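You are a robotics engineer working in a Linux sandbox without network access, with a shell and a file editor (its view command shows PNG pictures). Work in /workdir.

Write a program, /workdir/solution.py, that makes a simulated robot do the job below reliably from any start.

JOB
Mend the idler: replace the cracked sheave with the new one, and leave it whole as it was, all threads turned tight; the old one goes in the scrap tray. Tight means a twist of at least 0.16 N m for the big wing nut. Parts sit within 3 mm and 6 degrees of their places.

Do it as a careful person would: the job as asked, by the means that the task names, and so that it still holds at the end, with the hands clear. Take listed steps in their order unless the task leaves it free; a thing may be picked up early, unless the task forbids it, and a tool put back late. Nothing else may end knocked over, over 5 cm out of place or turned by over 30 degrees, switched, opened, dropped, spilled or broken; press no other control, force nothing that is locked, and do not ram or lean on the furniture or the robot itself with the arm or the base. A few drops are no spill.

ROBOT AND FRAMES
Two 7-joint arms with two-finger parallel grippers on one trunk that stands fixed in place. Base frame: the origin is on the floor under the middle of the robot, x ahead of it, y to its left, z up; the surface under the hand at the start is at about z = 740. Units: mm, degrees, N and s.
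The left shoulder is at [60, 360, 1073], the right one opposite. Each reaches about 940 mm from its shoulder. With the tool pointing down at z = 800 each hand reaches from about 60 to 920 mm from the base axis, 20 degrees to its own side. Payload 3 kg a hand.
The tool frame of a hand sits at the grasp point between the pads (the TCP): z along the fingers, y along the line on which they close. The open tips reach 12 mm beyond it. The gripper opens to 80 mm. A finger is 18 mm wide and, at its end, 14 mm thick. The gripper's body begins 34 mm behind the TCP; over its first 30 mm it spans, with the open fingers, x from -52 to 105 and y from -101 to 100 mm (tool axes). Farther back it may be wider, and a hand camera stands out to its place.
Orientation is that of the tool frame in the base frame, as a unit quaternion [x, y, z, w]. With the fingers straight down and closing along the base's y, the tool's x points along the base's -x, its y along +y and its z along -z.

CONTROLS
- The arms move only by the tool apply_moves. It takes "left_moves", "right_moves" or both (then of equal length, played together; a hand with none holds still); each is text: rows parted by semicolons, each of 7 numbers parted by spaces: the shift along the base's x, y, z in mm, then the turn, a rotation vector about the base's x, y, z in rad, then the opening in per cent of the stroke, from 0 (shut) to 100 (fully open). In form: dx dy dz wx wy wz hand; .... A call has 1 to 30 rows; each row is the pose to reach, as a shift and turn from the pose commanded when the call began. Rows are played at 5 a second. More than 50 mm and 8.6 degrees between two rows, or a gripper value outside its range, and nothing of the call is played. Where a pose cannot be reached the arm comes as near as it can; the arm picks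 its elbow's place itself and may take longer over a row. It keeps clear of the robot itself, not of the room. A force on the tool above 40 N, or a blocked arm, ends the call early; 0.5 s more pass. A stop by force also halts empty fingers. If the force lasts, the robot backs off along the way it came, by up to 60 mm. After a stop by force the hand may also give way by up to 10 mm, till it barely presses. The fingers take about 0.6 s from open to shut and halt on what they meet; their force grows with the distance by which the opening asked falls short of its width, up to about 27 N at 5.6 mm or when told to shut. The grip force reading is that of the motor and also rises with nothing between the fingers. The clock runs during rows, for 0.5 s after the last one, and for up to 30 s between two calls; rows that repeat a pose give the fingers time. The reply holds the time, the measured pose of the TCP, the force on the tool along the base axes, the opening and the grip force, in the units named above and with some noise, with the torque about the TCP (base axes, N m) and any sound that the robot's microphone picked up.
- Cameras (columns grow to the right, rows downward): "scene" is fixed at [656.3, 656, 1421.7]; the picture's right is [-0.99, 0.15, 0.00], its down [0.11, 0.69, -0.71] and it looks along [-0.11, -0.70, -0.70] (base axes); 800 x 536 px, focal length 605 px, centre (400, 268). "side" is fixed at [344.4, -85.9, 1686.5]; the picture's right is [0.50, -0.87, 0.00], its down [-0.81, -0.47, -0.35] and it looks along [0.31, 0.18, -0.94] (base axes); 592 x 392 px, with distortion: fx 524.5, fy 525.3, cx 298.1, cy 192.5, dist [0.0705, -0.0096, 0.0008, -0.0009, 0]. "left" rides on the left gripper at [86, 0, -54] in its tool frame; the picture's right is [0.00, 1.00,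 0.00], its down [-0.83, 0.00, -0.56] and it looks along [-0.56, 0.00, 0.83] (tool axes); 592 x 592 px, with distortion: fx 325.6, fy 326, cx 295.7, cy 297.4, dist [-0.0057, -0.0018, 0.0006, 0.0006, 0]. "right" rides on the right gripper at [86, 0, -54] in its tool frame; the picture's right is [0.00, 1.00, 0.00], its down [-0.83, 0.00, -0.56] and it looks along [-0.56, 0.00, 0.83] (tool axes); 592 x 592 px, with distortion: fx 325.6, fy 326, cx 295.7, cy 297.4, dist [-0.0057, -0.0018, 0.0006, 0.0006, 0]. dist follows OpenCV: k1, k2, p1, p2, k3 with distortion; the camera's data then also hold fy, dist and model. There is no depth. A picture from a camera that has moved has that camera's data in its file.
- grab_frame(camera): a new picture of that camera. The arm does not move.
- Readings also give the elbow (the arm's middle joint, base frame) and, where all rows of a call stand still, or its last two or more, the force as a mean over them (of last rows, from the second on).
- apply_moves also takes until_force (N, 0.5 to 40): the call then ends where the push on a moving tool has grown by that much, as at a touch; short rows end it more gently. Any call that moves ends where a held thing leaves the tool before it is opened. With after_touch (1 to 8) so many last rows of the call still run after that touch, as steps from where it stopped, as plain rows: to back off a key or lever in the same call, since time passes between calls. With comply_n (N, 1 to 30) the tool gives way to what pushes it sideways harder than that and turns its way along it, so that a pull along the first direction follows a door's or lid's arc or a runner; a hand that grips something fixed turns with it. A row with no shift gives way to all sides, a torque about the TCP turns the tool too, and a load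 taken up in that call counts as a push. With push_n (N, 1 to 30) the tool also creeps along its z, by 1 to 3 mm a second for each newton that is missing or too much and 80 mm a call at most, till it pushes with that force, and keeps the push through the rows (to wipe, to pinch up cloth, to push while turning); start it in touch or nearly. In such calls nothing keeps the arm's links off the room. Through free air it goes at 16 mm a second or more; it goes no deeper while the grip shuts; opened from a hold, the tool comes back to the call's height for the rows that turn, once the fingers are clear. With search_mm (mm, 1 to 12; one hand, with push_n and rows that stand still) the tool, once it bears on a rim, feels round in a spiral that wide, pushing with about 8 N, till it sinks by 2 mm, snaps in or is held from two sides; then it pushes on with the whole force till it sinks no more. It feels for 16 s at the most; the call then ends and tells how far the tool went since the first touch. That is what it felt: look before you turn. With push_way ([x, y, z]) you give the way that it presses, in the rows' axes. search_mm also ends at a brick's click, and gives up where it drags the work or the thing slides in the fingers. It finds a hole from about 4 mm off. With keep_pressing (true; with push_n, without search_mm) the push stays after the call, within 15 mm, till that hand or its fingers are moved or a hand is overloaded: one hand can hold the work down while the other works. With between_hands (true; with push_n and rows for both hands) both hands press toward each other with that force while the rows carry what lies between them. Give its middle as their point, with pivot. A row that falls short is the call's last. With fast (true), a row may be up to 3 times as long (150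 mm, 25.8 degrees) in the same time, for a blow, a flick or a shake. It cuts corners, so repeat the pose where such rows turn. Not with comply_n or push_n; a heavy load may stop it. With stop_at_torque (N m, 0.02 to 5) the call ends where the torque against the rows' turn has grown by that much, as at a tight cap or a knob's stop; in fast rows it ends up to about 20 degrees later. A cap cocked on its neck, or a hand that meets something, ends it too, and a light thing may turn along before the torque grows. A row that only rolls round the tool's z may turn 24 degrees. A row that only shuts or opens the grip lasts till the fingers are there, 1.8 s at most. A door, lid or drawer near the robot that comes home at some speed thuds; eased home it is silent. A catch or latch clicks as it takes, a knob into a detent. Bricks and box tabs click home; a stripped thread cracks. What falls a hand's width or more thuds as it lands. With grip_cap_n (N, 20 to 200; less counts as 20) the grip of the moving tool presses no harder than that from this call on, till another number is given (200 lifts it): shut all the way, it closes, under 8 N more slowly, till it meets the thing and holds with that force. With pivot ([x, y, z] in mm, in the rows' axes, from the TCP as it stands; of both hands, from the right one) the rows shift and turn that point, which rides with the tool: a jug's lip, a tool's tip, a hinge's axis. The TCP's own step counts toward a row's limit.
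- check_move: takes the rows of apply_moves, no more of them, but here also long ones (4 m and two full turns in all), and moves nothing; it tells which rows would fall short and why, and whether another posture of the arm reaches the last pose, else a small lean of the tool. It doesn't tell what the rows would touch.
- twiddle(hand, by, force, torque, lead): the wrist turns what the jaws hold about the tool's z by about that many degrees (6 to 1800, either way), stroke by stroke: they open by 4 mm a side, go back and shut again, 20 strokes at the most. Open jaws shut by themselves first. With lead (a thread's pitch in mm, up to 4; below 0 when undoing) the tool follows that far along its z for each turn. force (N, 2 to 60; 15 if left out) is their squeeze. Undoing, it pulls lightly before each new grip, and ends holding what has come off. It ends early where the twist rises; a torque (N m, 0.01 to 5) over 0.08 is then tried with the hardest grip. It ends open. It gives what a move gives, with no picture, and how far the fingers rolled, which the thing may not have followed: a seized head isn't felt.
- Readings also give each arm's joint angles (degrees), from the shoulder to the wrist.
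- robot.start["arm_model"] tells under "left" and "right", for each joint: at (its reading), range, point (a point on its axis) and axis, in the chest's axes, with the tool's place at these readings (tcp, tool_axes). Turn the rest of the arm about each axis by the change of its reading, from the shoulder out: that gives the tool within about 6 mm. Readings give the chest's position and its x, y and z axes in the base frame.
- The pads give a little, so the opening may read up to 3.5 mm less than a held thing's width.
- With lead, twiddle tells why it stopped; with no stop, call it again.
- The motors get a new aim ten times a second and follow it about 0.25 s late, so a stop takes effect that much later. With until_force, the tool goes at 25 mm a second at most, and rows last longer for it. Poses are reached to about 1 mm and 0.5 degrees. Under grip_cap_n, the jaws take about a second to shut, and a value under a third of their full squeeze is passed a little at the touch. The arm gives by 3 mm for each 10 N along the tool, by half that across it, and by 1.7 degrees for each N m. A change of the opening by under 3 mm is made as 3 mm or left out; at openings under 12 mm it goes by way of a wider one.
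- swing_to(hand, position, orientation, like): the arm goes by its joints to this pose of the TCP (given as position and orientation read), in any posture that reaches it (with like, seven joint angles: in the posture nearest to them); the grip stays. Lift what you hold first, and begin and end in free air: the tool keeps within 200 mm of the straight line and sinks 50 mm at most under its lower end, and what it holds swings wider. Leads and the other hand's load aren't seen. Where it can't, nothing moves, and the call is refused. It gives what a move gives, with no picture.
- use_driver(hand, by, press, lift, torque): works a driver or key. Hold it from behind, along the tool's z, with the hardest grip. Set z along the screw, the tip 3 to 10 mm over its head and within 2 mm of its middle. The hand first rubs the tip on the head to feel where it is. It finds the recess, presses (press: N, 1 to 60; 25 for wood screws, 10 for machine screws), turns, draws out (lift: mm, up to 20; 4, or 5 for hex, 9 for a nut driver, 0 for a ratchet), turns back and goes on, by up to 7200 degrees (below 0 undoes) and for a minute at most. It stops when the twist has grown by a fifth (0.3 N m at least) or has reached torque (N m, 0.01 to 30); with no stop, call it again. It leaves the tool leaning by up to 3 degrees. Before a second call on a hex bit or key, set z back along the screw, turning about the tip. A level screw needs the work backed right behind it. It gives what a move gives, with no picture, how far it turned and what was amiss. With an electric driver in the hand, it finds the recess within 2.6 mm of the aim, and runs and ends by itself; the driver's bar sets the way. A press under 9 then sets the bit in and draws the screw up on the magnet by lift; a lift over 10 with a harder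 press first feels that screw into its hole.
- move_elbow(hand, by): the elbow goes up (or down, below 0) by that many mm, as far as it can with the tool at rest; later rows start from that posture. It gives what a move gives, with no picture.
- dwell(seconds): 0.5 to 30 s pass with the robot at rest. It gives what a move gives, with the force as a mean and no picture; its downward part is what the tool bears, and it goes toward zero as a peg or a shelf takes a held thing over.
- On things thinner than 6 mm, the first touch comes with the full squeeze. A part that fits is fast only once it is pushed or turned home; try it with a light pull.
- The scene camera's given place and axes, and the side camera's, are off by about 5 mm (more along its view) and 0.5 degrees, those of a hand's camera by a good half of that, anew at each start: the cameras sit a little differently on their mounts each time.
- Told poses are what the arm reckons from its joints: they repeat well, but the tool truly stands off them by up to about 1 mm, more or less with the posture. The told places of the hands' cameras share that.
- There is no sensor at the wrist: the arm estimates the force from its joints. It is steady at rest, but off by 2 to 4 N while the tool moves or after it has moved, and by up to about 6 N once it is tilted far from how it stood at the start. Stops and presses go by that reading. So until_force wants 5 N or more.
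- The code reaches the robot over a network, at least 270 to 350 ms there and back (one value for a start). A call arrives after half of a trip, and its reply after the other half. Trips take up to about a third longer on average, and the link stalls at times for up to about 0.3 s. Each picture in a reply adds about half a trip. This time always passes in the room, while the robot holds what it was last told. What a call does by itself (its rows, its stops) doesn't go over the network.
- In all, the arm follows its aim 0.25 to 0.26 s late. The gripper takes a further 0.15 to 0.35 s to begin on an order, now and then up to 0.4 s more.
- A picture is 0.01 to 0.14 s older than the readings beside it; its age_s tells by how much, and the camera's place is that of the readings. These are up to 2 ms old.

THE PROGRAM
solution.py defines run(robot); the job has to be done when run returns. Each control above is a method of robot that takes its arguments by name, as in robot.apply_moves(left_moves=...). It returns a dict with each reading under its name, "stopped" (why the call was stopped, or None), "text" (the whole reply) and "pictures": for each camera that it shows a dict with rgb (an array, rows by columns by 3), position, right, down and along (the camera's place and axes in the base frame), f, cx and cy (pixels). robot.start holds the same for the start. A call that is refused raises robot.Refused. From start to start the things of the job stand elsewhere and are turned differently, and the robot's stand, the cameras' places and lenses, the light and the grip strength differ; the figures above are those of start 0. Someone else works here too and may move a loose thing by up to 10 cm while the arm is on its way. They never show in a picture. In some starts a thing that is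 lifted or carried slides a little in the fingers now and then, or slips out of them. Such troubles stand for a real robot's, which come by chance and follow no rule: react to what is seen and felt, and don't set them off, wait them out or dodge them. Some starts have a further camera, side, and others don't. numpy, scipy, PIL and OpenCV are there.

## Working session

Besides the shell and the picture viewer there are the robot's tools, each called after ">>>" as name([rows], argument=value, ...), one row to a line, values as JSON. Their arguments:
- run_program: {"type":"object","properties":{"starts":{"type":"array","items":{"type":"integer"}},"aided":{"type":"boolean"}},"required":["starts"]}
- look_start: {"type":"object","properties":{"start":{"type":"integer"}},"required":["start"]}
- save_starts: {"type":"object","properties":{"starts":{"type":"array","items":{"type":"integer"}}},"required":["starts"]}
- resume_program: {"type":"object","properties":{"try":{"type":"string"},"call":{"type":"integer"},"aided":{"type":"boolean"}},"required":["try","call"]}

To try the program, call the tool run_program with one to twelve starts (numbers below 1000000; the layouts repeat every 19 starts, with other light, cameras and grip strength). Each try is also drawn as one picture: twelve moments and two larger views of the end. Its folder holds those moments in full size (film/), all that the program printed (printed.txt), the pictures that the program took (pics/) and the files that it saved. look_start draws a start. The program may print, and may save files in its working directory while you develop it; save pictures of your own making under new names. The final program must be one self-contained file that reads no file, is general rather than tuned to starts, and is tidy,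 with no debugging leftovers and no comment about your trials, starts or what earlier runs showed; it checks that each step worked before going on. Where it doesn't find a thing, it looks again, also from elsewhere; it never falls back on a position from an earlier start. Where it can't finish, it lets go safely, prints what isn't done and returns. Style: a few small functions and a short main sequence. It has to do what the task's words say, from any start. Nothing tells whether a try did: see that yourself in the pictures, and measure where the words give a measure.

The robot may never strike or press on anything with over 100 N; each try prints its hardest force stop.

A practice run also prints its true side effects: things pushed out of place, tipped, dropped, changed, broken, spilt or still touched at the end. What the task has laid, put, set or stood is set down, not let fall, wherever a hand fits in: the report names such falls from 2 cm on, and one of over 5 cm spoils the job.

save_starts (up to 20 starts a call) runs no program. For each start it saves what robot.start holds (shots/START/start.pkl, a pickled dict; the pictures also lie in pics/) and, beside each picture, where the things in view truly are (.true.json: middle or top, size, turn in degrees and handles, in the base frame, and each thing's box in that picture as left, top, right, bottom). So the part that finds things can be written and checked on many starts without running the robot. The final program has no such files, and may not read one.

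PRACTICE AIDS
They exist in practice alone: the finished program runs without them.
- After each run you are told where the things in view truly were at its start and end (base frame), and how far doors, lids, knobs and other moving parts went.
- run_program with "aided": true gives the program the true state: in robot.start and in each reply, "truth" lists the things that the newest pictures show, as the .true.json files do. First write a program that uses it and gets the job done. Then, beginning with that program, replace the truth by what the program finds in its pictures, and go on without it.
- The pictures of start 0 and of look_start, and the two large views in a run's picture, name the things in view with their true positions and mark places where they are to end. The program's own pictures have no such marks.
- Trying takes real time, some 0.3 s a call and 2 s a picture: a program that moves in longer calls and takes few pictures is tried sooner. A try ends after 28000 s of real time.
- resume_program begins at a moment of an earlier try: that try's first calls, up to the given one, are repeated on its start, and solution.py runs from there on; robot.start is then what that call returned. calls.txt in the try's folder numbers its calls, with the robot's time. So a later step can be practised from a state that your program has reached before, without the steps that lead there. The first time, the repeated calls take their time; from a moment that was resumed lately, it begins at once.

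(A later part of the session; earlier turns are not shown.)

```bash
cd /workdir; cat dev/p4_task.py
```

```text
# ---------------------------------------------------------------- handling

def easiest(bench, arm, part, choices, opening, liked=0):
    """A hand pose that misses other things, near the yaw that is liked, and whether it truly does.

    The choices are lists of poses; a later list is only used if the earlier ones will not do.
    """
    def cost(hand):
        stretch = max(arm.distance(apply(hand, (0, 0, 200))) - REACH, 0)
        return max(intrusion(hand, opening, points), -4) + stretch / 5 + abs(wrap(yaw_of(hand) - liked)) / 50

    points = bench.obstacles(part, choices[0][0][:3, 3])
    for hands in choices:
        hands = sorted((hand for hand in hands if arm.can_turn_to(yaw_of(hand))), key=cost)
        hand = next(filter(arm.reaches, hands[:8]), None)
        log('easiest', show(hand), hand is None or 'intrusion %.1f' % intrusion(hand, opening, points))  #DBG
        if hand is not None and intrusion(hand, opening, points) <= 1:
            return hand, True
    return hands[0] if hand is None else hand, False


def grips(part, pose):
    """The choices of hand poses for a part: along its bore, or across it and leaning if it lies on its side."""
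    if upright(pose):
        spins = {GUARD: (0, 180), NUT: (0, 25, -25, 180, 155, -155)}.get(part, np.arange(0, 360, 10) - yaw_of(pose))
        return [[pose @ frame((part.middle[0], 0, part.grip), spin) for spin in spins]]
    centre, yaw, offset = apply(pose, part.middle), heading(pose[:, 2]), frame((-3, 0, 8))
    if part is NUT:  # by the tips of its wings, with the fingertips down on what it lies on
        centre = (*apply(pose, (0, 0, 15))[:2], part.points(pose)[:, 2].min() + 8.5)
        yaw, offset = heading(pose[:, 0]) + 90, frame((3, 0, 5))
    return [[frame(centre, yaw + spin, lean) @ offset for spin in (0, 180)] for lean in (-20, 0)]


def close_on(arm, grip, width):
    """Come down to a grip from just above it and shut the jaws; whether they found this width."""
    arm.go(grip @ up(24))
    gap = arm.lower(grip, 8)
    arm.go(0)
    return gap < 4 and abs(arm.width - width) < 3


def way_out(bench, arm, part, hand):
    """The way to drag a part: into the open, not rolling it, and not one that has failed to move it."""
    middle, room = bench.middle(part), bench.room(part)
    points = bench.obstacles(part, middle)

    def worth(way):
        free = room[cells_of(middle + np.outer(range(10, 101, 10), way))].mean()
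        across = abs(way @ bench.poses[part][:3, 2])
        bump = max(intrusion(frame(step * way) @ hand, 0, points) + 2 for step in range(10, 61, 10))
        stretch = arm.distance(middle + 60 * way) - REACH + 20
        failed = sum(norm(start - middle) < 25 and way @ old > 0.8 for start, old in bench.drags)
        return free + 150 * across - 30 * max(bump, 0) - 2 * max(stretch, 0) - 100 * failed

    return max((frame(yaw=yaw)[:3, 0] for yaw in range(0, 360, 10)), key=worth)


def drag_clear(bench, arm, part):
    """Slide an awkward part into the open under the shut fingertips; one on its edge topples on the way."""
    pose, middle = bench.poses[part], bench.middle(part)
    spins = [spin for spin in range(0, 360, 15) if part is not NUT or abs(wrap(spin, 180)) > 45]
    top = part.points(pose)[:, 2].max()
    choices = [[frame((*place, top + 12), yaw_of(pose) + spin) for place in places for spin in spins]
               for places in (middle[None, :2], middle[:2] + circle(6)[::4], middle[:2] + circle(12)[::6])]
    hand, _ = easiest(bench, arm, part, choices, 0)
    way = way_out(bench, arm, part, hand)
    bench.drags.append((middle, way))
    shift = frame((bench.middle(TRAY) - middle) * (1, 1, 0) if bench.in_tray(part) else 60 * way)
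    log('drag', part.name, show(hand), 'shift', shift[:3, 3])  #DBG
    arm.go(0)
    arm.travel(up(15) @ hand)
    arm.lower(at_height(hand, middle[2] + 10), 5)
    arm.go(shift @ arm.pose, pace=5, push_n=5)
    arm.go(at_height(arm.pose, CLEAR))
    bench.poses[part], bench.tries = shift @ pose, 0


def pick(bench, arm, part, liked=0):
    """Grip a located part and lift it clear."""
    pose, fitted = bench.poses[part], part in bench.stack
    width = 44 if part is NUT and not upright(pose) else part.width
    if not upright(pose):
        liked = heading(-pose[:, 2])
    grip, free = easiest(bench, arm, part, grips(part, pose), width + 18, liked)
    log('grip', part.name, show(grip), free)  #DBG
    bench.tries += 1
    if not fitted and (not free or bench.tries > 2 or part is GUARD and not upright(pose)):
        drag_clear(bench, arm, part)
        raise Setback('the %s had to be drawn clear first' % part.name)
    arm.travel(grip @ up(45), width + 18)
    view, middle = bench.look(arm), bench.middle(part)
    score, seen = fit([view], part.edges, pose, (2, 2, 0, 0, 0, 3) if upright(pose) else (1,) * 6)
    log('pick', part.name, '%.2f' % score, show(seen), truth_of(part, seen))  #DBG
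    if score < AS_EXPECTED:
        raise Setback('the %s is not where it was' % part.name)
    shift = frame(view.level_with(apply(seen, part.middle), middle[2]) - middle)
    if not close_on(arm, shift @ grip, width):
        raise Setback('the jaws missed the %s' % part.name)
    lift(bench, arm, part, inv(arm.pose) @ shift @ pose)


def lift(bench, arm, part, held):
    arm.load, arm.held, bench.tries = part, held, 0
    bench.fallen.discard(part)
    arm.go(at_height(arm.pose, CLEAR), pace=12 if part in bench.stack else 20)
    bench.stack = [other for other in bench.stack if other is not part]


def set_down(bench, arm, place, yaws):
    """Stand the carried part on a place, as nearly upright as the hand can lean, and let go."""
    part, opening = arm.load, arm.width + 18
    lean = wrap(np.degrees(np.arctan2(arm.held[0, 2], arm.held[2, 2])), 360 if part is NUT else 180)
    if part is NUT and not -88 < lean < 50:
        lean -= np.sign(lean) * 83
    pitch = np.clip(-lean, -20, 45)
    hands = [part.lying(place, frame(yaw=yaw, pitch=pitch) @ frame(-arm.held[:3, 3]) @ arm.held) @ inv(arm.held)
             for yaw in yaws]
    goal, _ = easiest(bench, arm, part, [hands], opening, yaws[0])
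    log('set down', part.name, show(goal))  #DBG
    arm.travel(up(25) @ goal)
    if arm.lower(up(-3 if upright(goal @ arm.held) else -1) @ goal) > 17:
        raise Setback('something lies where the %s was to go' % part.name)
    bench.poses[part] = goal @ arm.held
    arm.release(opening)


def park(bench, arm, yaws=(0, 40, -40), arms=()):
    """Set the carried part down on the bare table, within reach of this arm or of all the arms given."""
    part, arms = arm.load, arms or [arm]
    if upright(arm.held):
        set_down(bench, arm, bench.free_spot(part, arms, 75, bench.middle(FOOT)), yaws)
        return
    backward = part is NUT and arm.held[0, 2] > 0  # then it is turned about, to be gripped from its other side
    yaws = arm.sign * np.array([-120, -105, -135] if backward else [30, 0, 60])
    set_down(bench, arm, bench.free_spot(part, arms, 115, (600, 150 * arm.sign)), yaws)
    arm.straighten()


def insert(bench, arm):
    """Bring the carried part down the stud and let go."""
    part = arm.load
    if part.period:
        yaw = arm.sweep[1] if part is NUT else wrap(yaw_of(bench.poses[FOOT]) - yaw_of(arm.held))
    else:
        hands = [frame(bench.stud, yaw) @ up(part.seat + part.grip) for yaw in range(-90, 91, 10)]
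        yaw = yaw_of(easiest(bench, arm, part, [hands], part.width + 18)[0])
    if not arm.can_turn_to(yaw):
        park(bench, arm, [np.clip(yaw, *arm.sweep)])
        return
    view = bench.look_at(arm, bench.stud, yaw)
    place_idler(bench, [view])
    for again in (False, True):
        check_load(arm, arm.look() if again else view)
        spin = yaw_of(bench.poses[FOOT]) if part is GUARD else yaw + yaw_of(arm.held)
        axis = frame(bench.stud, spin) @ inv(arm.held)
        arm.go(up(82) @ axis)
    feel_home(arm, axis[2, 3] + (68 if part is NUT else part.seat))
    arm.load, bench.poses[part] = None, arm.pose @ arm.held
    if part is NUT:
        start_thread(arm)
    arm.release(part.width + 18)


def feel_home(arm, home):
    """Lower a part over the stud till the hand is at this height; where it catches, feel round for the way."""
    for _ in range(4):
        if any(arm.lower(at_height(arm.pose, home - 2)) < 5 for _ in range(2)):  # a stop may be a false alarm
            return
        arm.go(arm.pose, arm.pose, push_n=8, search_mm=2.5)
    raise Setback('the %s does not go on to the stud' % arm.load.name)


# ---------------------------------------------------------------- the wing nut

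PITCH = 1.25
NUT_OPENING = 54
TWIST = 0.4  # N m: well over the 0.16 that counts as tight, and under what turns the loose foot


def screwed(pose, yaw):
    """The hand pose that follows the thread to another yaw."""
    return frame(pose[:3, 3] + [0, 0, PITCH * (yaw - yaw_of(pose)) / 360], yaw)


def regrip(arm, yaw):
    """Let go of the nut, swing to a yaw and grip it again."""
    back = frame(arm.pose[:3, 3], yaw)
    arm.go(NUT_OPENING, back, back, 0, twist=22.5)
    if abs(arm.width - NUT.width) > 3:
        raise Setback('the jaws missed the wing nut')


def thread_holds(arm):
    """Try the gripped nut with a light pull."""
    start, level = arm.pose, arm.measured[2, 3]
    arm.go(up(3.5) @ start, 0, pace=2)
    rise = arm.measured[2, 3] - level
    arm.go(start)
    return rise < 1.8


def grip_nut(bench):
    """Grip the nut where it sits on the stud; returns the arm."""
    arm, pose = bench.busy, bench.poses[NUT]
    grip = frame((*bench.stud[:2], pose[2, 3] + NUT.grip), arm.swept(yaw_of(pose)))
    arm.travel(grip @ up(40), NUT_OPENING)
    place_idler(bench, [bench.look(arm)])
    if not close_on(arm, frame((*bench.stud[:2], grip[2, 3]), yaw_of(grip)), NUT.width):
        raise Setback('the jaws missed the wing nut')
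    return arm


def unscrew(bench):
    locate(bench, NUT)
    if NUT not in bench.stack:
        return True
    arm = grip_nut(bench)
    top = TABLE + 68.5 + NUT.grip
    for _ in range(22):
        goal = screwed(arm.pose, arm.sweep[1])
        arm.go(at_height(goal, min(goal[2, 3], top)), twist=22.5)
        if arm.pose[2, 3] > top - 2.2 and not thread_holds(arm):
            lift(bench, arm, NUT, up(-NUT.grip))
            park(bench, arm)
            return True
        regrip(arm, arm.sweep[0])
    raise Setback('the wing nut does not come off')


def start_thread(arm):
    """Turn the nut, pressing lightly, until the thread has caught it."""
    for _ in range(4):
        arm.go(up(-0.9) @ screwed(arm.pose, arm.sweep[0]), twist=22.5)
        arm.go(up(0.9) @ arm.pose)
        if thread_holds(arm):
            return
        regrip(arm, arm.sweep[1])


def twist_borne(arm):
    """Let go of the nut and tell what twist it bore: the reading's error stays the same while the arm rests."""
    loaded = arm.torque
    arm.go(30, 30)
    log('TWIST', loaded, arm.torque)  #DBG
    return loaded - arm.torque


def twist_home(arm):
    """Run the gripped nut down, slowly near its seat and by small steps once it resists; returns the final twist."""
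    end, home, steps = arm.sweep[0], TABLE + NUT.seat + NUT.grip, 0
    while arm.pose[2, 3] > home - 2.5:
        yaw = yaw_of(arm.pose)
        speed, limit = (22.5, 0.45) if arm.pose[2, 3] > home + 2 else (2, 0.3)
        if yaw < end + 2:
            regrip(arm, yaw + 180)
        elif steps:
            arm.go(0, screwed(arm.pose, yaw - 2), 0, 0)
            steps = 6 if arm.torque > 0.12 else steps - 1
            twist = twist_borne(arm) if arm.torque > TWIST - 0.1 else 0
            if twist > TWIST:
                return twist
        elif not arm.go(screwed(arm.pose, end), twist=speed, stop_at_torque=limit):
            steps = 6
    raise Setback('the wing nut does not tighten')


def tighten(bench):
    """Twist the nut home and see that it is seated."""
    if not put_on(bench, NUT):
        return False
    arm = grip_nut(bench)
    print('The wing nut bears a twist of %.2f N m.' % twist_home(arm))
    arm.release(NUT_OPENING)
    locate(bench, NUT)
    return seated(bench, NUT)


# ---------------------------------------------------------------- the steps

def seated(bench, part):
    pose = inv(bench.poses[FOOT]) @ bench.poses[part]
    return part in bench.stack and abs(pose[2, 3] - part.seat) < 2.5 and (part is not GUARD or abs(yaw_of(pose)) < 4)


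def get_bearings(bench):
    find(bench, TRAY)
    find(bench, FOOT)
    return True


def take_off(bench, part):
    """Get a part off the idler and on to the table."""
    if part not in bench.stack and part not in bench.fallen:
        return True
    locate(bench, part)
    arm = bench.busy
    yaw = arm.swept(yaw_of(bench.poses[FOOT])) if part is GUARD else 0
    pick(bench, arm, part, yaw)
    park(bench, arm, [yaw])
    return True


def scrap(bench):
    """Put the cracked sheave in the tray, by way of the table if no arm reaches both."""
    find(bench, TRAY)
    tray = bench.poses[TRAY]
    locate(bench, OLD, tray[:3, 3])
    if bench.in_tray(OLD) and OLD not in bench.fallen:
        return True
    arm = bench.busy
    pick(bench, arm, OLD)
    if arm.distance(tray[:3, 3]) > REACH + 20 or not upright(arm.held):
        park(bench, arm, arms=bench.arms)
        return False
    yaw = arm.swept(yaw_of(tray) + 90)
    score, tray = fit([bench.look_at(arm, tray[:3, 3], yaw)], TRAY.edges, tray, (3, 3, 0, 0, 0, 3))
    log('tray', '%.2f' % score)  #DBG
    if score < SURE[TRAY]:
        raise Setback('the scrap tray is not where it was')
    set_down(bench, arm, arm.within_reach(tray @ up(4))[:3, 3], [yaw])
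    return False


def put_on(bench, part):
    """Fit a part, by way of the table if it has to be stood up or no arm reaches both it and the stud."""
    locate(bench, part, bench.stud)
    if part not in bench.fallen and (seated(bench, part) or part is NUT and part in bench.stack):
        return True
    arm, foot_yaw = bench.busy, yaw_of(bench.poses[FOOT])
    pick(bench, arm, part, arm.swept(foot_yaw) - foot_yaw + yaw_of(bench.poses[part]) if part is GUARD else 0)
    if arm.distance(bench.stud) > REACH:
        park(bench, arm, arms=bench.arms)
    elif not upright(arm.held):
        park(bench, arm)
    else:
        insert(bench, arm)
    return False


def let_go(bench):
    """Free the working hand: set down what it carries, or note where that fell."""
    arm = bench.busy
    if arm.load:
        with suppress(Setback):
            arm.go(at_height(arm.pose, CLEAR), 0, pace=12)
    if arm.load and arm.width > 3:
        bench.stack = [other for other in bench.stack if other is not arm.load]
        bench.look(arm)
        park(bench, arm)
        return
    if arm.load:
        bench.poses[arm.load] = arm.load.lying((*arm.pose[:2, 3], TABLE), frame())
        bench.fallen.add(arm.load)
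    arm.release(max(arm.width + 18, arm.opening, 40))


def achieve(bench, what, step, *arguments):
    """Repeat a step until it finds its goal reached, freeing the hand after each setback."""
    set_back = False
    for _ in range(40):
        log('==', what)  #DBG
        try:
            if set_back:
                let_go(bench)
                set_back = False
            if step(bench, *arguments):
                return
        except (Setback, bench.robot.Refused) as setback:
            print('%s: %s; trying again' % (what, setback))
            log('SETBACK', setback)  #DBG
            set_back = True
    raise Stuck('it took too many attempts to ' + what)


def stand_back(bench):
    if bench.busy.load or bench.busy.pose[2, 3] < CLEAR - 3:
        let_go(bench)
    bench.busy.withdraw()
    return True


def run(robot):
    bench = Bench(robot)
    steps = [('find the tray and the idler', get_bearings)]
    steps += [('set up the %s camera' % arm.side, calibrate, arm) for arm in bench.arms]
    steps += [('unscrew the wing nut', unscrew)]
    steps += [('take off the ' + part.name, take_off, part) for part in (NUT, GUARD, SPACER)]
    steps += [('scrap the cracked sheave', scrap)]
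    steps += [('fit the ' + part.name, put_on, part) for part in (NEW, SPACER, GUARD, NUT)]
    steps += [('tighten the wing nut', tighten), ('check the scrap tray', scrap), ('stand back', stand_back)]
    try:
        while steps:
            achieve(bench, *steps[0])
            steps.pop(0)
        print('The idler is mended.')
    except Stuck as trouble:
        print('Stopped, as %s. Not done: %s.' % (trouble, ', '.join(step[0] for step in steps)))
        with suppress(Stuck):
            achieve(bench, 'stand back', stand_back)
```

```bash
cd /workdir; grep -v '^  go\|^  pic' runs/040_start3/log.txt | cut -c1-220 | sed -n '148,200p'; echo; cat dev/p2_motion.py
```

```text
drag new sheave [813.1 -79.4 769.3 y15.0 t0.0,0.0] shift [-30.   -51.96   0.  ]
SETBACK the right hand fell short
== fit the new sheave
find new sheave 0.90 [813.1 -79.5 739.9 y0.0 t-0.4,-0.3] err [-0.95  0.44 -0.06] tyaw -81.0 ttilt 0 
easiest None True
grip new sheave [813.1 -79.5 761.0 y10.0 t0.0,0.0] False
easiest [813.1 -79.5 769.3 y15.0 t0.0,0.0] intrusion -6.3
drag new sheave [813.1 -79.5 769.3 y15.0 t0.0,0.0] shift [-56.38  20.52   0.  ]
SETBACK the right hand fell short
== fit the new sheave
find new sheave 0.90 [813.3 -79.5 739.8 y-0.0 t-0.5,-0.1] err [-0.74  0.45 -0.17] tyaw -81.0 ttilt 0 
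easiest None True
grip new sheave [813.3 -79.5 761.0 y10.0 t0.0,0.0] False
easiest [813.3 -79.5 769.3 y-15.0 t0.0,0.0] intrusion -0.1
drag new sheave [813.3 -79.5 769.3 y-15.0 t0.0,0.0] shift [-56.38 -20.52   0.  ]
SETBACK the right hand fell short
== fit the new sheave
find new sheave 0.89 [813.2 -79.7 740.1 y0.0 t-0.5,0.3] err [-0.9   0.38  0.05] tyaw -81.0 ttilt 0 
easiest None True
grip new sheave [813.2 -79.7 761.0 y10.0 t0.0,0.0] False
easiest None True
easiest [808.1 -82.8 769.3 y15.0 t0.0,0.0] intrusion -6.3
drag new sheave [808.1 -82.8 769.3 y15.0 t0.0,0.0] shift [ 10.42 -59.09   0.  ]
SETBACK the new sheave had to be drawn clear first
== fit the new sheave
find new sheave 0.90 [823.3 -137.6 739.8 y-0.0 t-0.5,-0.5] err [-0.8   0.36 -0.24] tyaw -81.0 ttilt 0 
easiest [823.3 -137.6 761.0 y0.0 t0.0,0.0] intrusion 2.0
grip new sheave [823.3 -137.6 761.0 y0.0 t0.0,0.0] False
easiest [823.3 -137.6 769.3 y-0.0 t0.0,-0.0] intrusion -2.2
drag new sheave [823.3 -137.6 769.3 y-0.0 t0.0,-0.0] shift [-60.   0.   0.]
SETBACK the new sheave had to be drawn clear first
== fit the new sheave
find new sheave 0.92 [763.9 -136.9 739.5 y0.0 t-0.7,-0.5] err [-0.25  1.02 -0.53] tyaw -81.0 ttilt 0 
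easiest [763.9 -136.9 761.0 y70.0 t0.0,0.0] intrusion -5.0
grip new sheave [763.9 -136.9 761.0 y70.0 t0.0,0.0] True
pick new sheave 0.90 [763.5 -137.0 740.0 y0.0 t0.0,0.0] err [-0.49  1.01  0.  ] tyaw -81.0 ttilt 0
easiest [710.5 -5.2 785.0 y-20.0 t0.0,0.0] intrusion -2.8
idler 0.57 [710.4 -5.2 740.0 y-82.5 t0.0,0.0] err [-0.69 -0.02  0.  ] tyaw -82.0 ttilt 0
in hand new sheave 0.68 [0.5 0.0 -20.5 y-70.0 t-0.5,0.0] | free 0.68 [0.4 0.0 -20.4 y-70.0 t-0.5,0.1] | was [0.0 -0.0 -21.0 y-70.0 t-0.0,0.0] err [-0.18  0.08 -0.05] tyaw -171.0 ttilt 0
in hand new sheave 0.70 [0.4 0.0 -20.5 y-70.0 t-0.4,0.1] | free 0.70 [0.4 0.0 -20.5 y-70.0 t-0.4,0.2] | was [0.5 0.0 -20.5 y-70.0 t-0.5,0.0] err [-0.4   0.24 -0.21] tyaw -171.0 ttilt 1
== fit the new sheave
find idler 0.70 [710.6 -5.1 739.5 y-82.1 t0.0,0.0] err [-0.32  0.09 -0.45] tyaw -82.0 ttilt 0 
idler 0.68 [710.5 -5.2 740.0 y-82.1 t0.0,0.0] err [-0.48  0.04  0.  ] tyaw -82.0 ttilt 0
on stud new sheave 0.79 [-0.4 0.1 24.2 y-0.0 t0.4,-0.2]
== fit the spacer
find spacer 0.90 [563.0 -136.7 739.8 y0.0 t-0.1,0.5] err [-0.98  0.31 -0.21] tyaw -70.0 ttilt 0 
easiest [563.0 -136.7 754.0 y-0.0 t0.0,0.0] intrusion -6.0
grip spacer [563.0 -136.7 754.0 y-0.0 t0.0,0.0] True
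pick spacer 0.89 [563.3 -137.3 740.0 y-0.0 t0.0,0.0] err [-0.72 -0.33  0.  ] tyaw -70.0 ttilt 0
easiest [710.5 -5.2 796.0 y-20.0 t0.0,0.0] intrusion -2.6
idler 0.67 [710.4 -5.1 740.0 y-82.3 t0.0,0.0] err [-0.69  0.14  0.  ] tyaw -82.0 ttilt 0
in hand spacer 0.56 [0.2 0.0 -14.1 y-0.0 t-0.1,0.0] | free 0.59 [1.7 0.1 -15.0 y-0.0 t-1.2,-0.1] | was [-0.0 -0.0 -14.0 y-0.0 t0.0,0.0] err [-0.14  0.16 -0.11] tyaw -90.0 ttilt 0
in hand spacer 0.61 [0.3 0.0 -14.1 y-0.0 t-0.3,0.1] | free 0.63 [1.7 0.1 -15.1 y-0.0 t-1.2,-0.0] | was [0.2 0.0 -14.1 y-0.0 t-0.1,0.0] err [-0.62  0.21 -0.15] tyaw -90.0 ttilt 0



# ---------------------------------------------------------------- the arms

CLEAR = 862.0  # TCP height at which a carried part passes over everything
REACH = 775.0  # from the shoulder, level
HAND_TO_TOOL = frame(pitch=180)
CAMERA_IN_HAND = frame((-86, 0, 54), pitch=180 - 34.2) @ frame(yaw=90)


def turn_between(start, end):
    """The rotation vector from one hand pose to another that keeps within the wrist's range."""
    turn = Rotation.from_matrix(end[:3, :3] @ start[:3, :3].T).as_rotvec(degrees=True)
    swing = yaw_of(end) - yaw_of(start)
    return turn * (1 - 360 / norm(turn)) if abs(swing) > 90 and turn[2] * swing < 0 else turn


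def path(start, end, pace, twist):
    """Poses from start to end, at most `pace` mm and `twist` degrees apart; closer when coming down among things."""
    if end[2, 3] < min(start[2, 3], CLEAR) - 3:
        pace = min(pace, 12)
    shift, turn = (end - start)[:3, 3], turn_between(start, end)
    count = int(max(norm(shift) / pace, norm(turn) / twist) + 0.999) or 1
    parts = np.arange(1, count + 1) / count
    return [frame(start[:3, 3] + part * shift) @ nudge(np.r_[0, 0, 0, part * turn]) @ frame(-start[:3, 3]) @ start
            for part in parts]


def at_height(pose, z):
    return up(z - pose[2, 3]) @ pose


class Arm:
    def __init__(self, robot, side):
        self.robot, self.side = robot, side
        self.sign = 1 if side == 'left' else -1
        self.shoulder = np.array([60, 360 * self.sign])
        self.sweep = np.array([-90, 90]) - 20 * self.sign  # yaws for work on the stud
        self.yaws = np.array([-115, 115]) - 35 * self.sign  # yaws the wrist can take
        self.correction = np.eye(4)
        self.read(robot.start)
        self.pose, self.opening = self.measured, 80
        self.load = self.held = None  # the part being carried, and its pose in the hand

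    def read(self, reply):
        self.measured = frame(reply[self.side + '_position'])
        self.measured[:3, :3] = Rotation.from_quat(reply[self.side + '_orientation']).as_matrix()
        self.measured = self.measured @ HAND_TO_TOOL
        self.width = reply[self.side + '_gripper_width']
        self.torque = reply[self.side + '_moment'][2]
        self.force = reply[self.side + '_contact_force']  #DBG

    def moves(self, rows):
        """The robot's argument for rows of a hand pose and a jaw opening."""
        numbers = [(*(pose - self.pose)[:3, 3], *np.radians(turn_between(self.pose, pose)), opening / 0.8)
                   for pose, opening in rows]
        return {self.side + '_moves': ';'.join(' '.join('%.5f' % value for value in row) for row in numbers)}

    def reaches(self, pose):
        rows = [(at_height(pose, CLEAR), self.opening), (pose, self.opening)]
        return 'fall short' not in self.robot.check_move(**self.moves(rows))['text']

    def go(self, *stops, pace=40, twist=8, **limits):
        """Pass through hand poses and jaw openings. Returns False if one of the limits ended the move."""
        rows, pose = [], self.pose
        for stop in stops:
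            if np.isscalar(stop):
                self.opening, stop = min(stop, 80), pose
            rows += [(step, self.opening) for step in path(pose, stop, pace, twist)]
            pose = stop
        for first in range(0, len(rows), 30):
            batch = rows[first:first + 30]
            reply = self.robot.apply_moves(**self.moves(batch), **limits)
            self.read(reply)
            self.pose = batch[-1][0]
            log('  go', self.side[0], 't%.0f' % reply['time_s'], show(self.pose), '->', show(self.measured), 'w', self.width, 'E', np.int32(reply[self.side + '_elbow']), 'F', self.force, 'Mz', self.torque, limits or '', reply['stopped'] or '', *extras(reply))  #DBG
            short = norm((self.measured - self.pose)[:3, 3]) > 7 or norm(turn_between(self.pose, self.measured)) > 6
            if short or reply['stopped'] or 'push_n' in limits:
                self.pose = self.measured
            if self.load and (self.width < 3 or 'left the tool' in str(reply['stopped'])):
                raise Setback('the %s slipped' % self.load.name)
            if reply['stopped']:
                if not limits:
                    raise Setback(reply['stopped'])
                return False
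            if short and 'push_n' not in limits:
                raise Setback('the %s hand fell short' % self.side)
        return True

    def travel(self, goal, *then, height=CLEAR):
        """Rise clear of things, cross to above the goal, and come down to it."""
        start, cruise = self.pose, max(height, min(self.pose[2, 3], goal[2, 3]))
        rise = [frame((*start[:2, 3], cruise), yaw_of(start))] if start[2, 3] < cruise - 3 else []
        cross = [at_height(goal, cruise)] if goal[2, 3] < cruise - 3 else []
        self.go(*rise, *cross, goal, *then)

    def lower(self, goal, force=6):
        """Feel the way to a pose; returns how far above it the hand stopped."""
        self.go(goal, pace=3, until_force=force)
        return self.pose[2, 3] - goal[2, 3]

    def release(self, opening):
        """Open the jaws, then rise clear."""
        self.load = None
        self.go(opening, self.pose, at_height(self.pose, max(self.pose[2, 3], CLEAR)))

    def look(self):
        reply = self.robot.grab_frame(camera=self.side)
        view = View(reply['pictures'][self.side], self.correction, self.width)
        self.pose = view.told @ inv(CAMERA_IN_HAND)
        note_picture(self, reply, view)  #DBG
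        return view

    def distance(self, points):
        return norm(np.asarray(points)[..., :2] - self.shoulder, axis=-1)

    def within_reach(self, pose):
        offset = pose[:2, 3] - self.shoulder
        return frame((*(offset * min(REACH / norm(offset) - 1, 0)), 0)) @ pose

    def can_turn_to(self, yaw):
        return self.yaws[0] <= yaw <= self.yaws[1]

    def swept(self, yaw):
        """Of a yaw and its opposite, the one that lies in the sweep."""
        return self.sweep.mean() + wrap(yaw - self.sweep.mean(), 180)

    def straighten(self):
        """Stand the hand upright and raise the elbow, which wanders sideways while the hand leans."""
        self.go(frame(self.pose[:3, 3]))
        with suppress(self.robot.Refused):
            self.read(self.robot.move_elbow(hand=self.side, by=150))

    def withdraw(self):
        self.travel(frame((480, 430 * self.sign, 1040)), 80)


def intrusion(hand, opening, points):
    """How deep the worst of the points lies in the hand and its camera; below zero, the gap to them."""
    local = apply(inv(hand), points)
    local[:, 1] = abs(local[:, 1])
    half = opening / 2
    boxes = np.array([[(-9, half, -12), (9, half + 15, 99)], [(-11, half, 8), (11, half + 26, 99)],
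                      [(-26, -1e3, 34), (26, 101, 200)], [(-105, -1e3, 37), (52, 30, 200)]])
    return np.minimum(local - boxes[:, :1], boxes[:, 1:] - local).min(2).max()
```

```bash
cd /workdir; grep -n -B14 -A12 'does not go on' runs/040_start13/log.txt | cut -c1-220
```

```text
403-in hand new sheave 0.65 [0.2 0.1 -20.8 y-0.0 t-0.2,-0.4] | free 0.65 [0.5 0.2 -21.0 y-0.0 t-0.4,-0.4] | was [0.3 0.1 -20.9 y-0.0 t-0.2,-0.3] err [ 46.68 244.69  71.82] tyaw -51.0 ttilt 0
404-  go r t593 [713.7 14.1 842.8 y0.0 t0.2,0.4] -> [713.9 14.2 843.7 y0.3 t0.2,0.5] w 52.0 E [ 328 -220 1196] F [1.8, -1.5, -0.4] Mz 0.03  
405-  go r t598 [713.7 14.1 782.8 y0.0 t0.2,0.4] -> [713.7 14.0 791.1 y0.3 t0.2,0.5] w 51.8 E [ 337 -215 1167] F [1.9, -0.6, -2.0] Mz 0.21 {'until_force': 6} stopped in row 20 (right hand): the force on the tool changed 
406-  go r t599 [713.7 14.0 782.8 y0.3 t0.2,0.5] -> [713.7 14.0 791.1 y0.3 t0.2,0.5] w 51.8 E [ 337 -215 1167] F [2.5, -0.4, -1.9] Mz 0.19 {'until_force': 6} stopped in row 3 (right hand): the force on the tool changed b
407-  go r t605 [713.7 14.0 791.1 y0.3 t0.2,0.5] -> [713.0 13.7 790.9 y0.3 t-0.3,-0.1] w 51.8 E [ 336 -216 1172] F [1.6, 0.0, 0.5] Mz 0.03 {'push_n': 8, 'search_mm': 2.5} stopped in row 2 (right hand): it sank and bears 
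408-  go r t606 [713.0 13.7 782.8 y0.3 t-0.3,-0.1] -> [713.3 13.9 790.9 y0.3 t-0.5,-0.1] w 51.8 E [ 336 -216 1170] F [0.7, -0.7, 0.4] Mz -0.01 {'until_force': 6} stopped in row 3 (right hand): the force on the tool chang
409-  go r t608 [713.3 13.9 782.8 y0.3 t-0.5,-0.1] -> [713.3 13.9 790.9 y0.3 t-0.5,-0.1] w 51.8 E [ 336 -216 1170] F [0.7, -0.6, 0.3] Mz -0.02 {'until_force': 6} stopped in row 3 (right hand): the force on the tool chang
410-  go r t614 [713.3 13.9 790.9 y0.3 t-0.5,-0.1] -> [712.8 13.5 791.0 y0.5 t-0.8,-0.6] w 51.8 E [ 336 -216 1174] F [2.0, 0.4, -1.4] Mz 0.08 {'push_n': 8, 'search_mm': 2.5} stopped in row 2 (right hand): it sank and bea
411-  go r t615 [712.8 13.5 782.8 y0.5 t-0.8,-0.6] -> [712.8 13.5 790.9 y0.5 t-0.8,-0.6] w 51.8 E [ 336 -216 1174] F [1.6, -0.8, -1.0] Mz 0.03 {'until_force': 6} stopped in row 3 (right hand): the force on the tool chang
412-  go r t616 [712.8 13.5 782.8 y0.5 t-0.8,-0.6] -> [713.0 13.5 790.9 y0.5 t-0.8,-0.6] w 51.8 E [ 336 -215 1173] F [-0.3, -1.5, -0.4] Mz 0.01 {'until_force': 6} stopped in row 3 (right hand): the force on the tool chan
413-  go r t622 [713.0 13.5 790.9 y0.5 t-0.8,-0.6] -> [712.8 13.6 790.9 y-0.1 t-1.0,-0.3] w 51.8 E [ 335 -216 1174] F [2.1, -0.9, 0.1] Mz 0.12 {'push_n': 8, 'search_mm': 2.5} stopped in row 2 (right hand): it sank and be
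414-  go r t624 [712.8 13.6 782.8 y-0.1 t-1.0,-0.3] -> [712.8 13.7 790.9 y-0.1 t-1.0,-0.3] w 51.8 E [ 335 -216 1174] F [2.2, -1.0, -0.3] Mz 0.14 {'until_force': 6} stopped in row 3 (right hand): the force on the tool cha
415-  go r t625 [712.8 13.7 782.8 y-0.1 t-1.0,-0.3] -> [713.2 13.8 790.8 y-0.1 t-1.0,-0.3] w 51.8 E [ 335 -216 1173] F [2.9, -1.2, -0.3] Mz 0.1 {'until_force': 6} stopped in row 3 (right hand): the force on the tool chan
416-  go r t630 [713.2 13.8 790.8 y-0.1 t-1.0,-0.3] -> [712.6 13.4 790.9 y0.1 t-1.4,-0.8] w 51.8 E [ 335 -215 1176] F [2.0, 0.4, 0.2] Mz 0.05 {'push_n': 8, 'search_mm': 2.5} stopped in row 2 (right hand): it sank and bea
417:SETBACK the new sheave does not go on to the stud
418-== fit the new sheave
419-  go r t633 [712.6 13.4 862.0 y0.1 t-1.4,-0.8] -> [712.0 13.5 862.1 y0.1 t-1.4,-0.8] w 51.8 E [ 321 -224 1214] F [2.9, -0.7, -1.6] Mz 0.07  
420-  pic 72 r [712.2 13.7 861.7 y0.1 t-1.3,-0.7]
421-easiest [593.9 -162.1 760.8 y-0.0 t0.2,-0.0] intrusion -12.7
422-set down new sheave [593.9 -162.1 760.8 y-0.0 t0.2,-0.0]
423-  go r t637 [593.9 -162.1 785.8 y-0.0 t0.2,-0.0] -> [593.8 -162.1 785.8 y-0.1 t-0.1,0.0] w 51.8 E [ 285 -288 1299] F [1.2, -0.8, -0.9] Mz 0.05  
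424-  go r t639 [593.9 -162.1 757.8 y-0.0 t0.2,-0.0] -> [594.7 -161.9 769.2 y-0.1 t-0.1,0.0] w 51.8 E [ 293 -285 1289] F [3.5, -0.4, -0.5] Mz 0.18 {'until_force': 6} stopped in row 8 (right hand): the force on the tool c
425-  go r t642 [594.7 -161.9 862.0 y-0.1 t-0.1,0.0] -> [594.2 -162.5 861.8 y-0.1 t0.2,-0.1] w 69.8 E [ 244 -302 1335] F [-0.3, -0.9, -1.7] Mz 0.02  
426-  go r t645 [480.0 -430.0 1040.0 y-0.0 t0.0,0.0] -> [479.1 -431.2 1039.9 y0.1 t0.2,-0.2] w 79.6 E [  33 -371 1397] F [-0.5, -0.1, -0.7] Mz 0.16  
427-  go l t649 [606.5 -189.5 890.0 y-0.0 t0.0,0.0] -> [606.4 -190.1 890.6 y-0.1 t-0.1,-0.3] w 80.0 E [ 288  156 1186] F [0.0, 1.8, -0.2] Mz 0.0  
428-  pic 73 l [605.9 -189.7 889.3 y-0.1 t-0.1,-0.1]
429-  go l t651 [619.0 -122.0 890.0 y0.0 t0.0,-0.0] -> [619.0 -123.4 891.3 y-0.2 t-0.3,0.1] w 80.0 E [ 288  193 1234] F [0.4, 0.3, -1.2] Mz -0.08  
```

```bash
cd /workdir; cat dev/p1_vision.py
```

```text
"""Mend the idler: strip the stud, scrap the cracked sheave, rebuild it with the new one.

Lengths are in mm and angles in degrees. A pose is a 4 x 4 matrix. A hand's pose has its origin at
the TCP, z up the fingers, y along their closing line and x away from the camera.
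"""
from contextlib import suppress
from dataclasses import dataclass

import cv2
import numpy as np
from numpy.linalg import inv, norm
from scipy.spatial.transform import Rotation

TABLE = 740.0
CELL = 2.0
GRID = np.stack(np.meshgrid(np.arange(360, 1060, CELL), np.arange(-600, 640, CELL), indexing='ij'), -1)


class Setback(Exception):
    """A step went wrong in a way that another attempt can mend."""


class Stuck(Exception):
    """The job cannot go on."""


# ---------------------------------------------------------------- geometry

def frame(place=(0, 0, 0), yaw=0.0, pitch=0.0, roll=0.0):
    pose = np.eye(4)
    pose[:3, :3] = Rotation.from_euler('ZYX', [yaw, pitch, roll], degrees=True).as_matrix()
    pose[:3, 3] = place
    return pose


def nudge(change):
    """The pose of a shift followed by a rotation vector."""
    pose = frame(change[:3])
    pose[:3, :3] = Rotation.from_rotvec(change[3:], degrees=True).as_matrix()
    return pose


def up(height):
    return frame((0, 0, height))


def apply(pose, points):
    return np.asarray(points) @ pose[:3, :3].T + pose[:3, 3]


def yaw_of(pose):
    return np.degrees(np.arctan2(-pose[0, 1], pose[1, 1]))


def tilt_of(pose):
    return np.degrees(np.arccos(np.clip(pose[2, 2], -1, 1)))


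def upright(pose):
    return tilt_of(pose) < 45


def heading(vector):
    return np.degrees(np.arctan2(vector[1], vector[0]))


def wrap(angle, period=360):
    return (angle + period / 2) % period - period / 2


# ---------------------------------------------------------------- the parts and their edges

def circle(radius, x=0.0):
    angle = np.linspace(0, 2 * np.pi, int(16 + 3 * radius), endpoint=False)
    return np.c_[x + radius * np.cos(angle), radius * np.sin(angle)]


def polygon(corners, step):
    corners = np.array(corners, float)
    return np.vstack([np.linspace(a, b, int(norm(b - a) / step) + 1, endpoint=False)
                      for a, b in zip(corners, np.roll(corners, -1, 0))])


def oblong(back, front, half, step):
    return polygon([(back, -half), (front, -half), (front, half), (back, half)], step)


def rim(outline, height, sense=1, wall=True):
    """Edge elements round a level face: each a point, its tangent and its two faces' normals."""
    after = np.roll(outline, -1, 0)
    along = (after - outline) / norm(after - outline, axis=1)[:, None]
    zero = np.zeros(len(outline))
    face = np.c_[zero, zero, zero + sense]
    side = np.c_[along[:, 1], -along[:, 0], zero] * wall
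    return np.stack([np.c_[(outline + after) / 2, zero + height], np.c_[along, zero], face, side], 1)


def prism(outline, height, bevel=0.0, holes=()):
    """The rims of an upright body and of its holes, and the lines that run up its wall."""
    edges = [rim(outline, height - bevel), rim(outline, bevel, -1)]
    for hole in holes:
        edges += [rim(hole, height - 0.3, 1, False), rim(hole, 0.3, -1, False)]
    side, upward = edges[0][:, 3], edges[0][:, 2]
    for z in np.linspace(0, height, int(height / 2.5) + 3)[1:-1]:
        edges.append(np.stack([np.c_[outline, np.full(len(side), z)], upward, side, np.roll(side, 1, 0)], 1))
    return np.vstack(edges)


def moved(edges, pose):
    result = edges @ pose[:3, :3].T
    result[:, 0] += pose[:3, 3]
    return result


def facing(edges):
    """Which edges show from the origin: sharp ones with a face toward it, smooth ones on the skyline."""
    away = (edges[:, 2:] * edges[:, :1]).sum(2)
    smooth = (edges[:, 2] * edges[:, 3]).sum(1) > 0.9
    return (away.min(1) < 0) & ~(smooth & (away.max(1) < 0))


@dataclass(eq=False)
class Part:
    """A part's own frame stands on its underside, with z along the bore that takes the stud."""
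    name: str
    edges: np.ndarray
    middle: tuple        # the middle of its body
    size: float          # about how wide it looks
    colour: tuple        # log red and log blue against the table's green, and the spread of each
    period: int          # the turn after which it looks the same; 0 if it is round
    rests: tuple = ()    # the pitches and rolls, other than upright, at which it can lie on a level top
    seat: float = 0.0    # the height of its underside above the table when it is fitted
    grip: float = 0.0    # the TCP's height above its underside when it is held
    width: float = 0.0   # across the jaws

    def points(self, pose):
        return apply(pose, self.edges[:, 0])

    def lying(self, place, attitude):
        """Its pose in an attitude, resting on a level top with its middle over a place."""
        turned = attitude @ frame(np.negative(self.middle))
        return frame(place) @ up(-min(self.points(turned)[:, 2].min(), turned[2, 3])) @ turned

    def settled(self, pose):
        """A measured pose, put flat or at rest on the table if it is within the error of that."""
        if self in (FOOT, TRAY) or upright(pose) and apply(pose, self.middle)[2] < TABLE + self.middle[2] + 3:
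            return frame((*pose[:2, 3], TABLE), yaw_of(pose))
        gap = self.points(pose)[:, 2].min() - TABLE
        return up(-gap) @ pose if gap < 3.2 else pose

    def attitudes(self, leaning=False):
        """Enough ways of lying, or of leaning on something, to try when looking for it."""
        for pitch, roll in ((0, 0), *(LEANS if leaning else self.rests)):
            period = self.period if pitch == roll == 0 else 360 if self.period else 180
            for yaw in np.arange(0, period or 1, 5 if self.size > 30 and not leaning else 12):
                yield frame(yaw=yaw, pitch=pitch, roll=roll)


LEANS = (0, 30), (0, -30), (0, 60), (0, -60), (25, 0), (-25, 0)
ON_EDGE = (0, 90),
GREY = (0.12, 0.15, 0.06, 0.07)
WING = moved(prism(polygon([(9.5, 3.2), (16.3, 5.6), (22.7, 14.9), (19.3, 22.3), (11, 19.7), (7.7, 11)], 2), 3.7),
             frame((0, 1.85, 0), roll=90))
WINGS = np.vstack([WING, moved(WING, frame(yaw=180))])
WHEEL = prism(circle(27), 17.6, 0.65, [circle(6.2)])

FOOT = Part('idler', np.vstack([rim(oblong(-52.6, 96.5, 39.7, 3), 17.6), rim(circle(3.1), 76.2, 1, False),
                                rim(circle(2.6, 50), 66.2, 1, False)]), (22, 0, 18), 100, GREY, 360)
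TRAY = Part('scrap tray', rim(oblong(-65, 65, 55, 4), 30), (0, 0, 20), 110, (0.72, 0.05, 0.2, 0.1), 180)
OLD = Part('cracked sheave', WHEEL, (0, 0, 9), 54, (0.31, -0.31, 0.08, 0.07), 0, ON_EDGE, 24, 21, 53)
NEW = Part('new sheave', WHEEL, (0, 0, 9), 54, GREY, 0, ON_EDGE, 24, 21, 53)
SPACER = Part('spacer', prism(circle(11), 9.6, 0.3, [circle(6.3)]), (0, 0, 5), 22, GREY, 0, ON_EDGE, 42, 14, 21.5)
GUARD = Part('cable guard', prism(oblong(-16, 66, 15, 2), 8, 0.35, [circle(6.5), circle(4.6, 50)]),
             (25, 0, 4), 40, (0.28, -0.8, 0.13, 0.2), 360, ON_EDGE, 52, 13, 29.5)
NUT = Part('wing nut', np.vstack([prism(circle(9), 11.1, 0.7, [circle(4.6)]), WINGS]),
           (0, 0, 11), 24, GREY, 180, ((0, 90), (16, 90), (-16, 90), (0, 122)), 60, 14.5, 17.5)


def assembly(parts):
    """The edges of the foot with these parts fitted."""
    return np.vstack([FOOT.edges] + [moved(part.edges, up(part.seat)) for part in parts])


# ---------------------------------------------------------------- pictures

def sample(image, uv):
    return cv2.remap(image, uv.astype(np.float32), None, cv2.INTER_CUBIC, borderMode=cv2.BORDER_REPLICATE)


def blur(image, sigma):
    return cv2.GaussianBlur(image.astype(np.float32), (0, 0), sigma)


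class View:
    """A hand camera's picture, with the camera's corrected pose."""

    def __init__(self, picture, correction, opening):
        self.told = np.eye(4)
        self.told[:3] = np.array([picture[key] for key in ('right', 'down', 'along', 'position')]).T
        self.pose = self.told @ correction
        self.opening = opening
        self.focal, self.centre = np.array([[picture['f'], picture['fy']], [picture['cx'], picture['cy']]])
        self.distortion = picture['dist'][:4]
        self.rgb = picture['rgb']  #DBG
        smooth = blur(picture['rgb'], 0.7) + 6
        self.light = np.log(smooth[..., 1])
        tint = blur(np.log(smooth[..., ::2]) - self.light[..., None], 1.0)
        table = (tint.sum(2) < -0.17) & (tint[..., 0] < 0.05) & (tint[..., 1] > -0.4)
        self.tint = tint - np.median(tint[table] if table.any() else tint.reshape(-1, 2), axis=0)
        root = np.sqrt(smooth)
        self.tone = root / 2 - 0.3 * root.mean(2, keepdims=True)
        down, right = np.gradient(self.tone, axis=(0, 1))
        grain = ((right + 1j * down) ** 2).sum(2)
        grain /= abs(grain) + 0.08 ** 2
        self.grain, self.coarse = (blur(grain.real, sigma) + 1j * blur(grain.imag, sigma) for sigma in (0.6, 1.5))

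    def pixels(self, points):
        """Where points in the camera's frame lie in the picture."""
        xy = points[..., :2] / np.maximum(points[..., 2:], 1)
        r2 = np.minimum((xy ** 2).sum(-1, keepdims=True), 4)
        k1, k2, p1, p2 = self.distortion
        bent = xy * (1 + k1 * r2 + k2 * r2 ** 2 + 2 * (xy @ [[p2], [p1]])) + r2 * np.array([p2, p1])
        return bent * self.focal + self.centre

    def unhidden(self, uv):
        """Which pixels lie in the picture and clear of the hand's own fingers."""
        u, v = uv[..., 0], uv[..., 1]
        between = abs(u - self.centre[0]) < 1.6 * self.opening + 14
        return (abs(uv - self.centre).max(-1) < 290) & ((v < 385) | between & (v < 545))

    def plan(self, image, height):
        """An image laid out on GRID at a height above the table, and which cells the picture shows."""
        uv = self.pixels(apply(inv(self.pose), np.dstack([GRID, np.full(GRID.shape[:2], TABLE + height)])))
        return sample(image.astype(np.float32), uv), self.unhidden(uv) & (uv[..., 1] < 385)

    def outline(self, edges):
        """Of edges in the camera's frame: which are seen, their pixels and their normals there."""
        uv = self.pixels(edges[:, 0])
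        along = self.pixels(edges[:, 0] + 0.1 * edges[:, 1]) - uv
        normal = along[:, ::-1] * [1, -1] / (norm(along, axis=1)[:, None] + 1e-9)
        seen = facing(edges) & self.unhidden(uv)
        return seen, uv[seen], normal[seen]

    def score(self, edges, pose):
        """How much of a model's outline the picture bears out, from 0 to 1."""
        local = moved(edges, inv(self.pose) @ pose)
        _, uv, normal = self.outline(local)
        u, v = np.rint(uv).astype(int).T
        return ((normal @ [1, -1j]) ** 2 @ self.grain[v, u]).real / max(len(uv), 0.8 * facing(local).sum(), 1)

    def slide(self, edges, pose, reach):
        """Slide a model up to `reach` mm in its level: its best rough score, and its pose there."""
        local = moved(edges, inv(self.pose) @ pose)
        local = local[facing(local)]
        local = local[::1 + len(local) // 140]
        seen, uv, normal = self.outline(local)
        if seen.sum() < 10:
            return 0.0, pose
        middle = local[seen, 0].mean(0)
        per_mm = self.pixels(middle + inv(self.pose)[:3, :2].T) - self.pixels(middle)
        steps = np.linspace(-reach, reach, 2 * int(reach * norm(per_mm[0]) / 2.5 + 1) + 1)
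        shifts = np.stack(np.meshgrid(steps, steps), -1).reshape(-1, 2)
        at = np.clip(np.rint(uv[:, None] + shifts @ per_mm).astype(int), 0, len(self.grain) - 1)
        scores = ((normal @ [1, -1j]) ** 2 @ self.coarse[at[..., 1], at[..., 0]]).real
        return scores.max() / max(len(uv), 0.8 * len(local)), frame((*shifts[scores.argmax()], 0)) @ pose

    def trace(self, edges, reach):
        """The picture's edges within `reach` pixels of a model's: which are seen, pixels, normals, weights."""
        seen, uv, normal = self.outline(edges)
        if not seen.any():
            return seen, uv, normal, np.zeros(0)
        steps = np.arange(-reach - 1, reach + 1.01, 0.5)
        ahead, behind = (sample(self.tone, uv[:, None] + (steps + side)[:, None] * normal[:, None])
                         for side in (0.75, -0.75))
        contrast = cv2.blur(norm(ahead - behind, axis=2), (1, 3))
        left, mid, right = contrast[:, :-2], contrast[:, 1:-1], contrast[:, 2:]
        peaks = np.where((mid >= left) & (mid > right), mid, 0)
        best = np.arange(len(uv)), np.argmax(np.sqrt(peaks) * np.exp(-0.5 * (steps[1:-1] / reach) ** 2), 1)
        fine = (right - left)[best] / np.maximum((2 * mid - left - right)[best], 1e-6) / 4
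        offset = steps[1:-1][best[1]] + np.clip(fine, -0.25, 0.25)
        return seen, uv + offset[:, None] * normal, normal, peaks[best] ** 2 / (peaks[best] ** 2 + 0.15 ** 2)

    def sightings(self, part, area):
        """Middles of the patches in an area of GRID that have a part's colour and size, the clearest first."""
        colours = [thing.colour for thing in ((FOOT, OLD, GUARD) if part is FOOT else (part,))]
        like = sum(np.exp(-0.5 * (((self.tint - colour[:2]) / colour[2:]) ** 2).sum(2)) for colour in colours)
        if part is NEW:
            like *= np.clip((self.light - blur(self.light, 30)) / 0.4, 0, 1)
        if part in (NUT, SPACER):
            like = (0.3 + like) * abs(self.grain)
        height = part.middle[2]
        like, shown = self.plan(like, height)
        like, scale = like * (shown & area), part.size / CELL / 3
        response = blur(like, scale) - blur(like, 2.5 * scale)
        peaks = (response == cv2.dilate(response, np.ones((9, 9)))) & (response > 0.03)
        return [np.r_[place, TABLE + height] for place in GRID[peaks][np.argsort(-response[peaks])]]

    def level_with(self, point, z):
        """The point at height z that lies on the same line of sight."""
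        eye = self.pose[:3, 3]
        return eye + (point - eye) * (z - eye[2]) / (point[2] - eye[2])


def fit(views, edges, pose, play, camera_play=(0,) * 6, reaches=(6, 4, 2.5, 1.5, 1.5)):
    """Fit a model to the views' edges, given how far its pose and the camera's may be off in each freedom.

    Returns how well it matches and the pose; the views take the camera's correction.
    """
    play = np.r_[play, camera_play]
    free, x = np.flatnonzero(play), np.zeros(12)

    def placed(x):
        return [moved(edges, inv(view.pose @ nudge(x[6:])) @ pose @ nudge(x[:6])) for view in views]

    def misfit(x):
        return np.concatenate([((view.pixels(local[seen, 0]) - uv) * normal).sum(1)
                               for view, local, (seen, uv, normal, _) in zip(views, placed(x), traces)])

    for reach in reaches:
        traces = [view.trace(local, reach) for view, local in zip(views, placed(x))]
        strength, error = np.concatenate([trace[3] for trace in traces]), misfit(x)
        slope = np.array([misfit(x + 0.01 * np.eye(12)[k]) - error for k in free]).T / 0.01
        step, prior = np.zeros(len(free)), play[free] ** -2.0
        for _ in range(6):
            weighted = slope.T * strength / (reach ** 2 + 9 * (error + slope @ step) ** 2)
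            step = -np.linalg.solve(weighted @ slope + np.diag(prior), weighted @ error + prior * x[free])
        x[free] += step
    fit.last = dict(placed=list(zip(views, placed(x))), found=traces)  #DBG
    for view in views:
        view.pose = view.pose @ nudge(x[6:])
    pose = pose @ nudge(x[:6])
    return np.mean([view.score(edges, pose) for view in views]), pose


def ranked(results):
    return sorted(results, key=lambda result: -result[0]) or [(0.0, None)]


def guesses(view, part, edges, point, levels, leaning=False):
    """The ways a part may lie where a patch of its colour was seen, the likeliest first."""
    places = [(*view.level_with(point, point[2] + level)[:2], TABLE + level) for level in levels]
    return ranked(view.slide(edges, part.lying(place, attitude), 8 + part.size / 7)
                  for attitude in part.attitudes(leaning) for place in places)


def told_apart(views, part, pose):
    """Whether the views show what sets a part off from things like it: the nut's wings, a sheave's colour."""
    if part is NUT:
        return np.mean([view.score(WINGS, pose) for view in views]) > 0.18
    face = apply(inv(views[0].pose) @ pose, rim(circle(17), 9)[:, 0])
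    blue = np.median(sample(views[0].tint, views[0].pixels(face)[None])[..., 1])
    return part not in (OLD, NEW) or (blue < (OLD.colour[1] + NEW.colour[1]) / 2) == (part is OLD)


def recognise(views, part, edges, points, levels, leaning):
    """Scores and poses for a part that two views may show near one of the points."""
    first, second = views
    lean = 0 if part in (FOOT, TRAY) else 8
    play = (5, 5, 5, lean, lean, 8 if part.period else 0)
    tries = [pose for point in points for _, pose in guesses(first, part, edges, point, levels, leaning)[:4]]
    results = []
    for pose in tries:
        _, pose = fit([first], edges, pose, play, reaches=(10, 6, 4, 2))
        middle = apply(pose, part.middle)
        shifts = [first.level_with(middle, middle[2] + rise) - middle for rise in range(-12, 13, 2)]
        _, pose = ranked(second.slide(edges, frame(shift) @ pose, 1) for shift in shifts)[0]
        results.append(fit(views, edges, pose, play))
        if part is NUT:  # its barrel fits at any spin and either way up
            spun = [results[-1][1] @ frame((0, 0, z), spin, roll=roll)
                    for z, roll in ((0, 0), (11.1, 180)) for spin in range(0, 180, 3)]
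            pose = max(spun, key=lambda pose: sum(view.score(edges, pose) for view in views))
            results.append(fit(views, edges, pose, play, reaches=(2.5, 1.5, 1.5)))
    return [(score, pose) for score, pose in results if told_apart(views, part, pose)]
```

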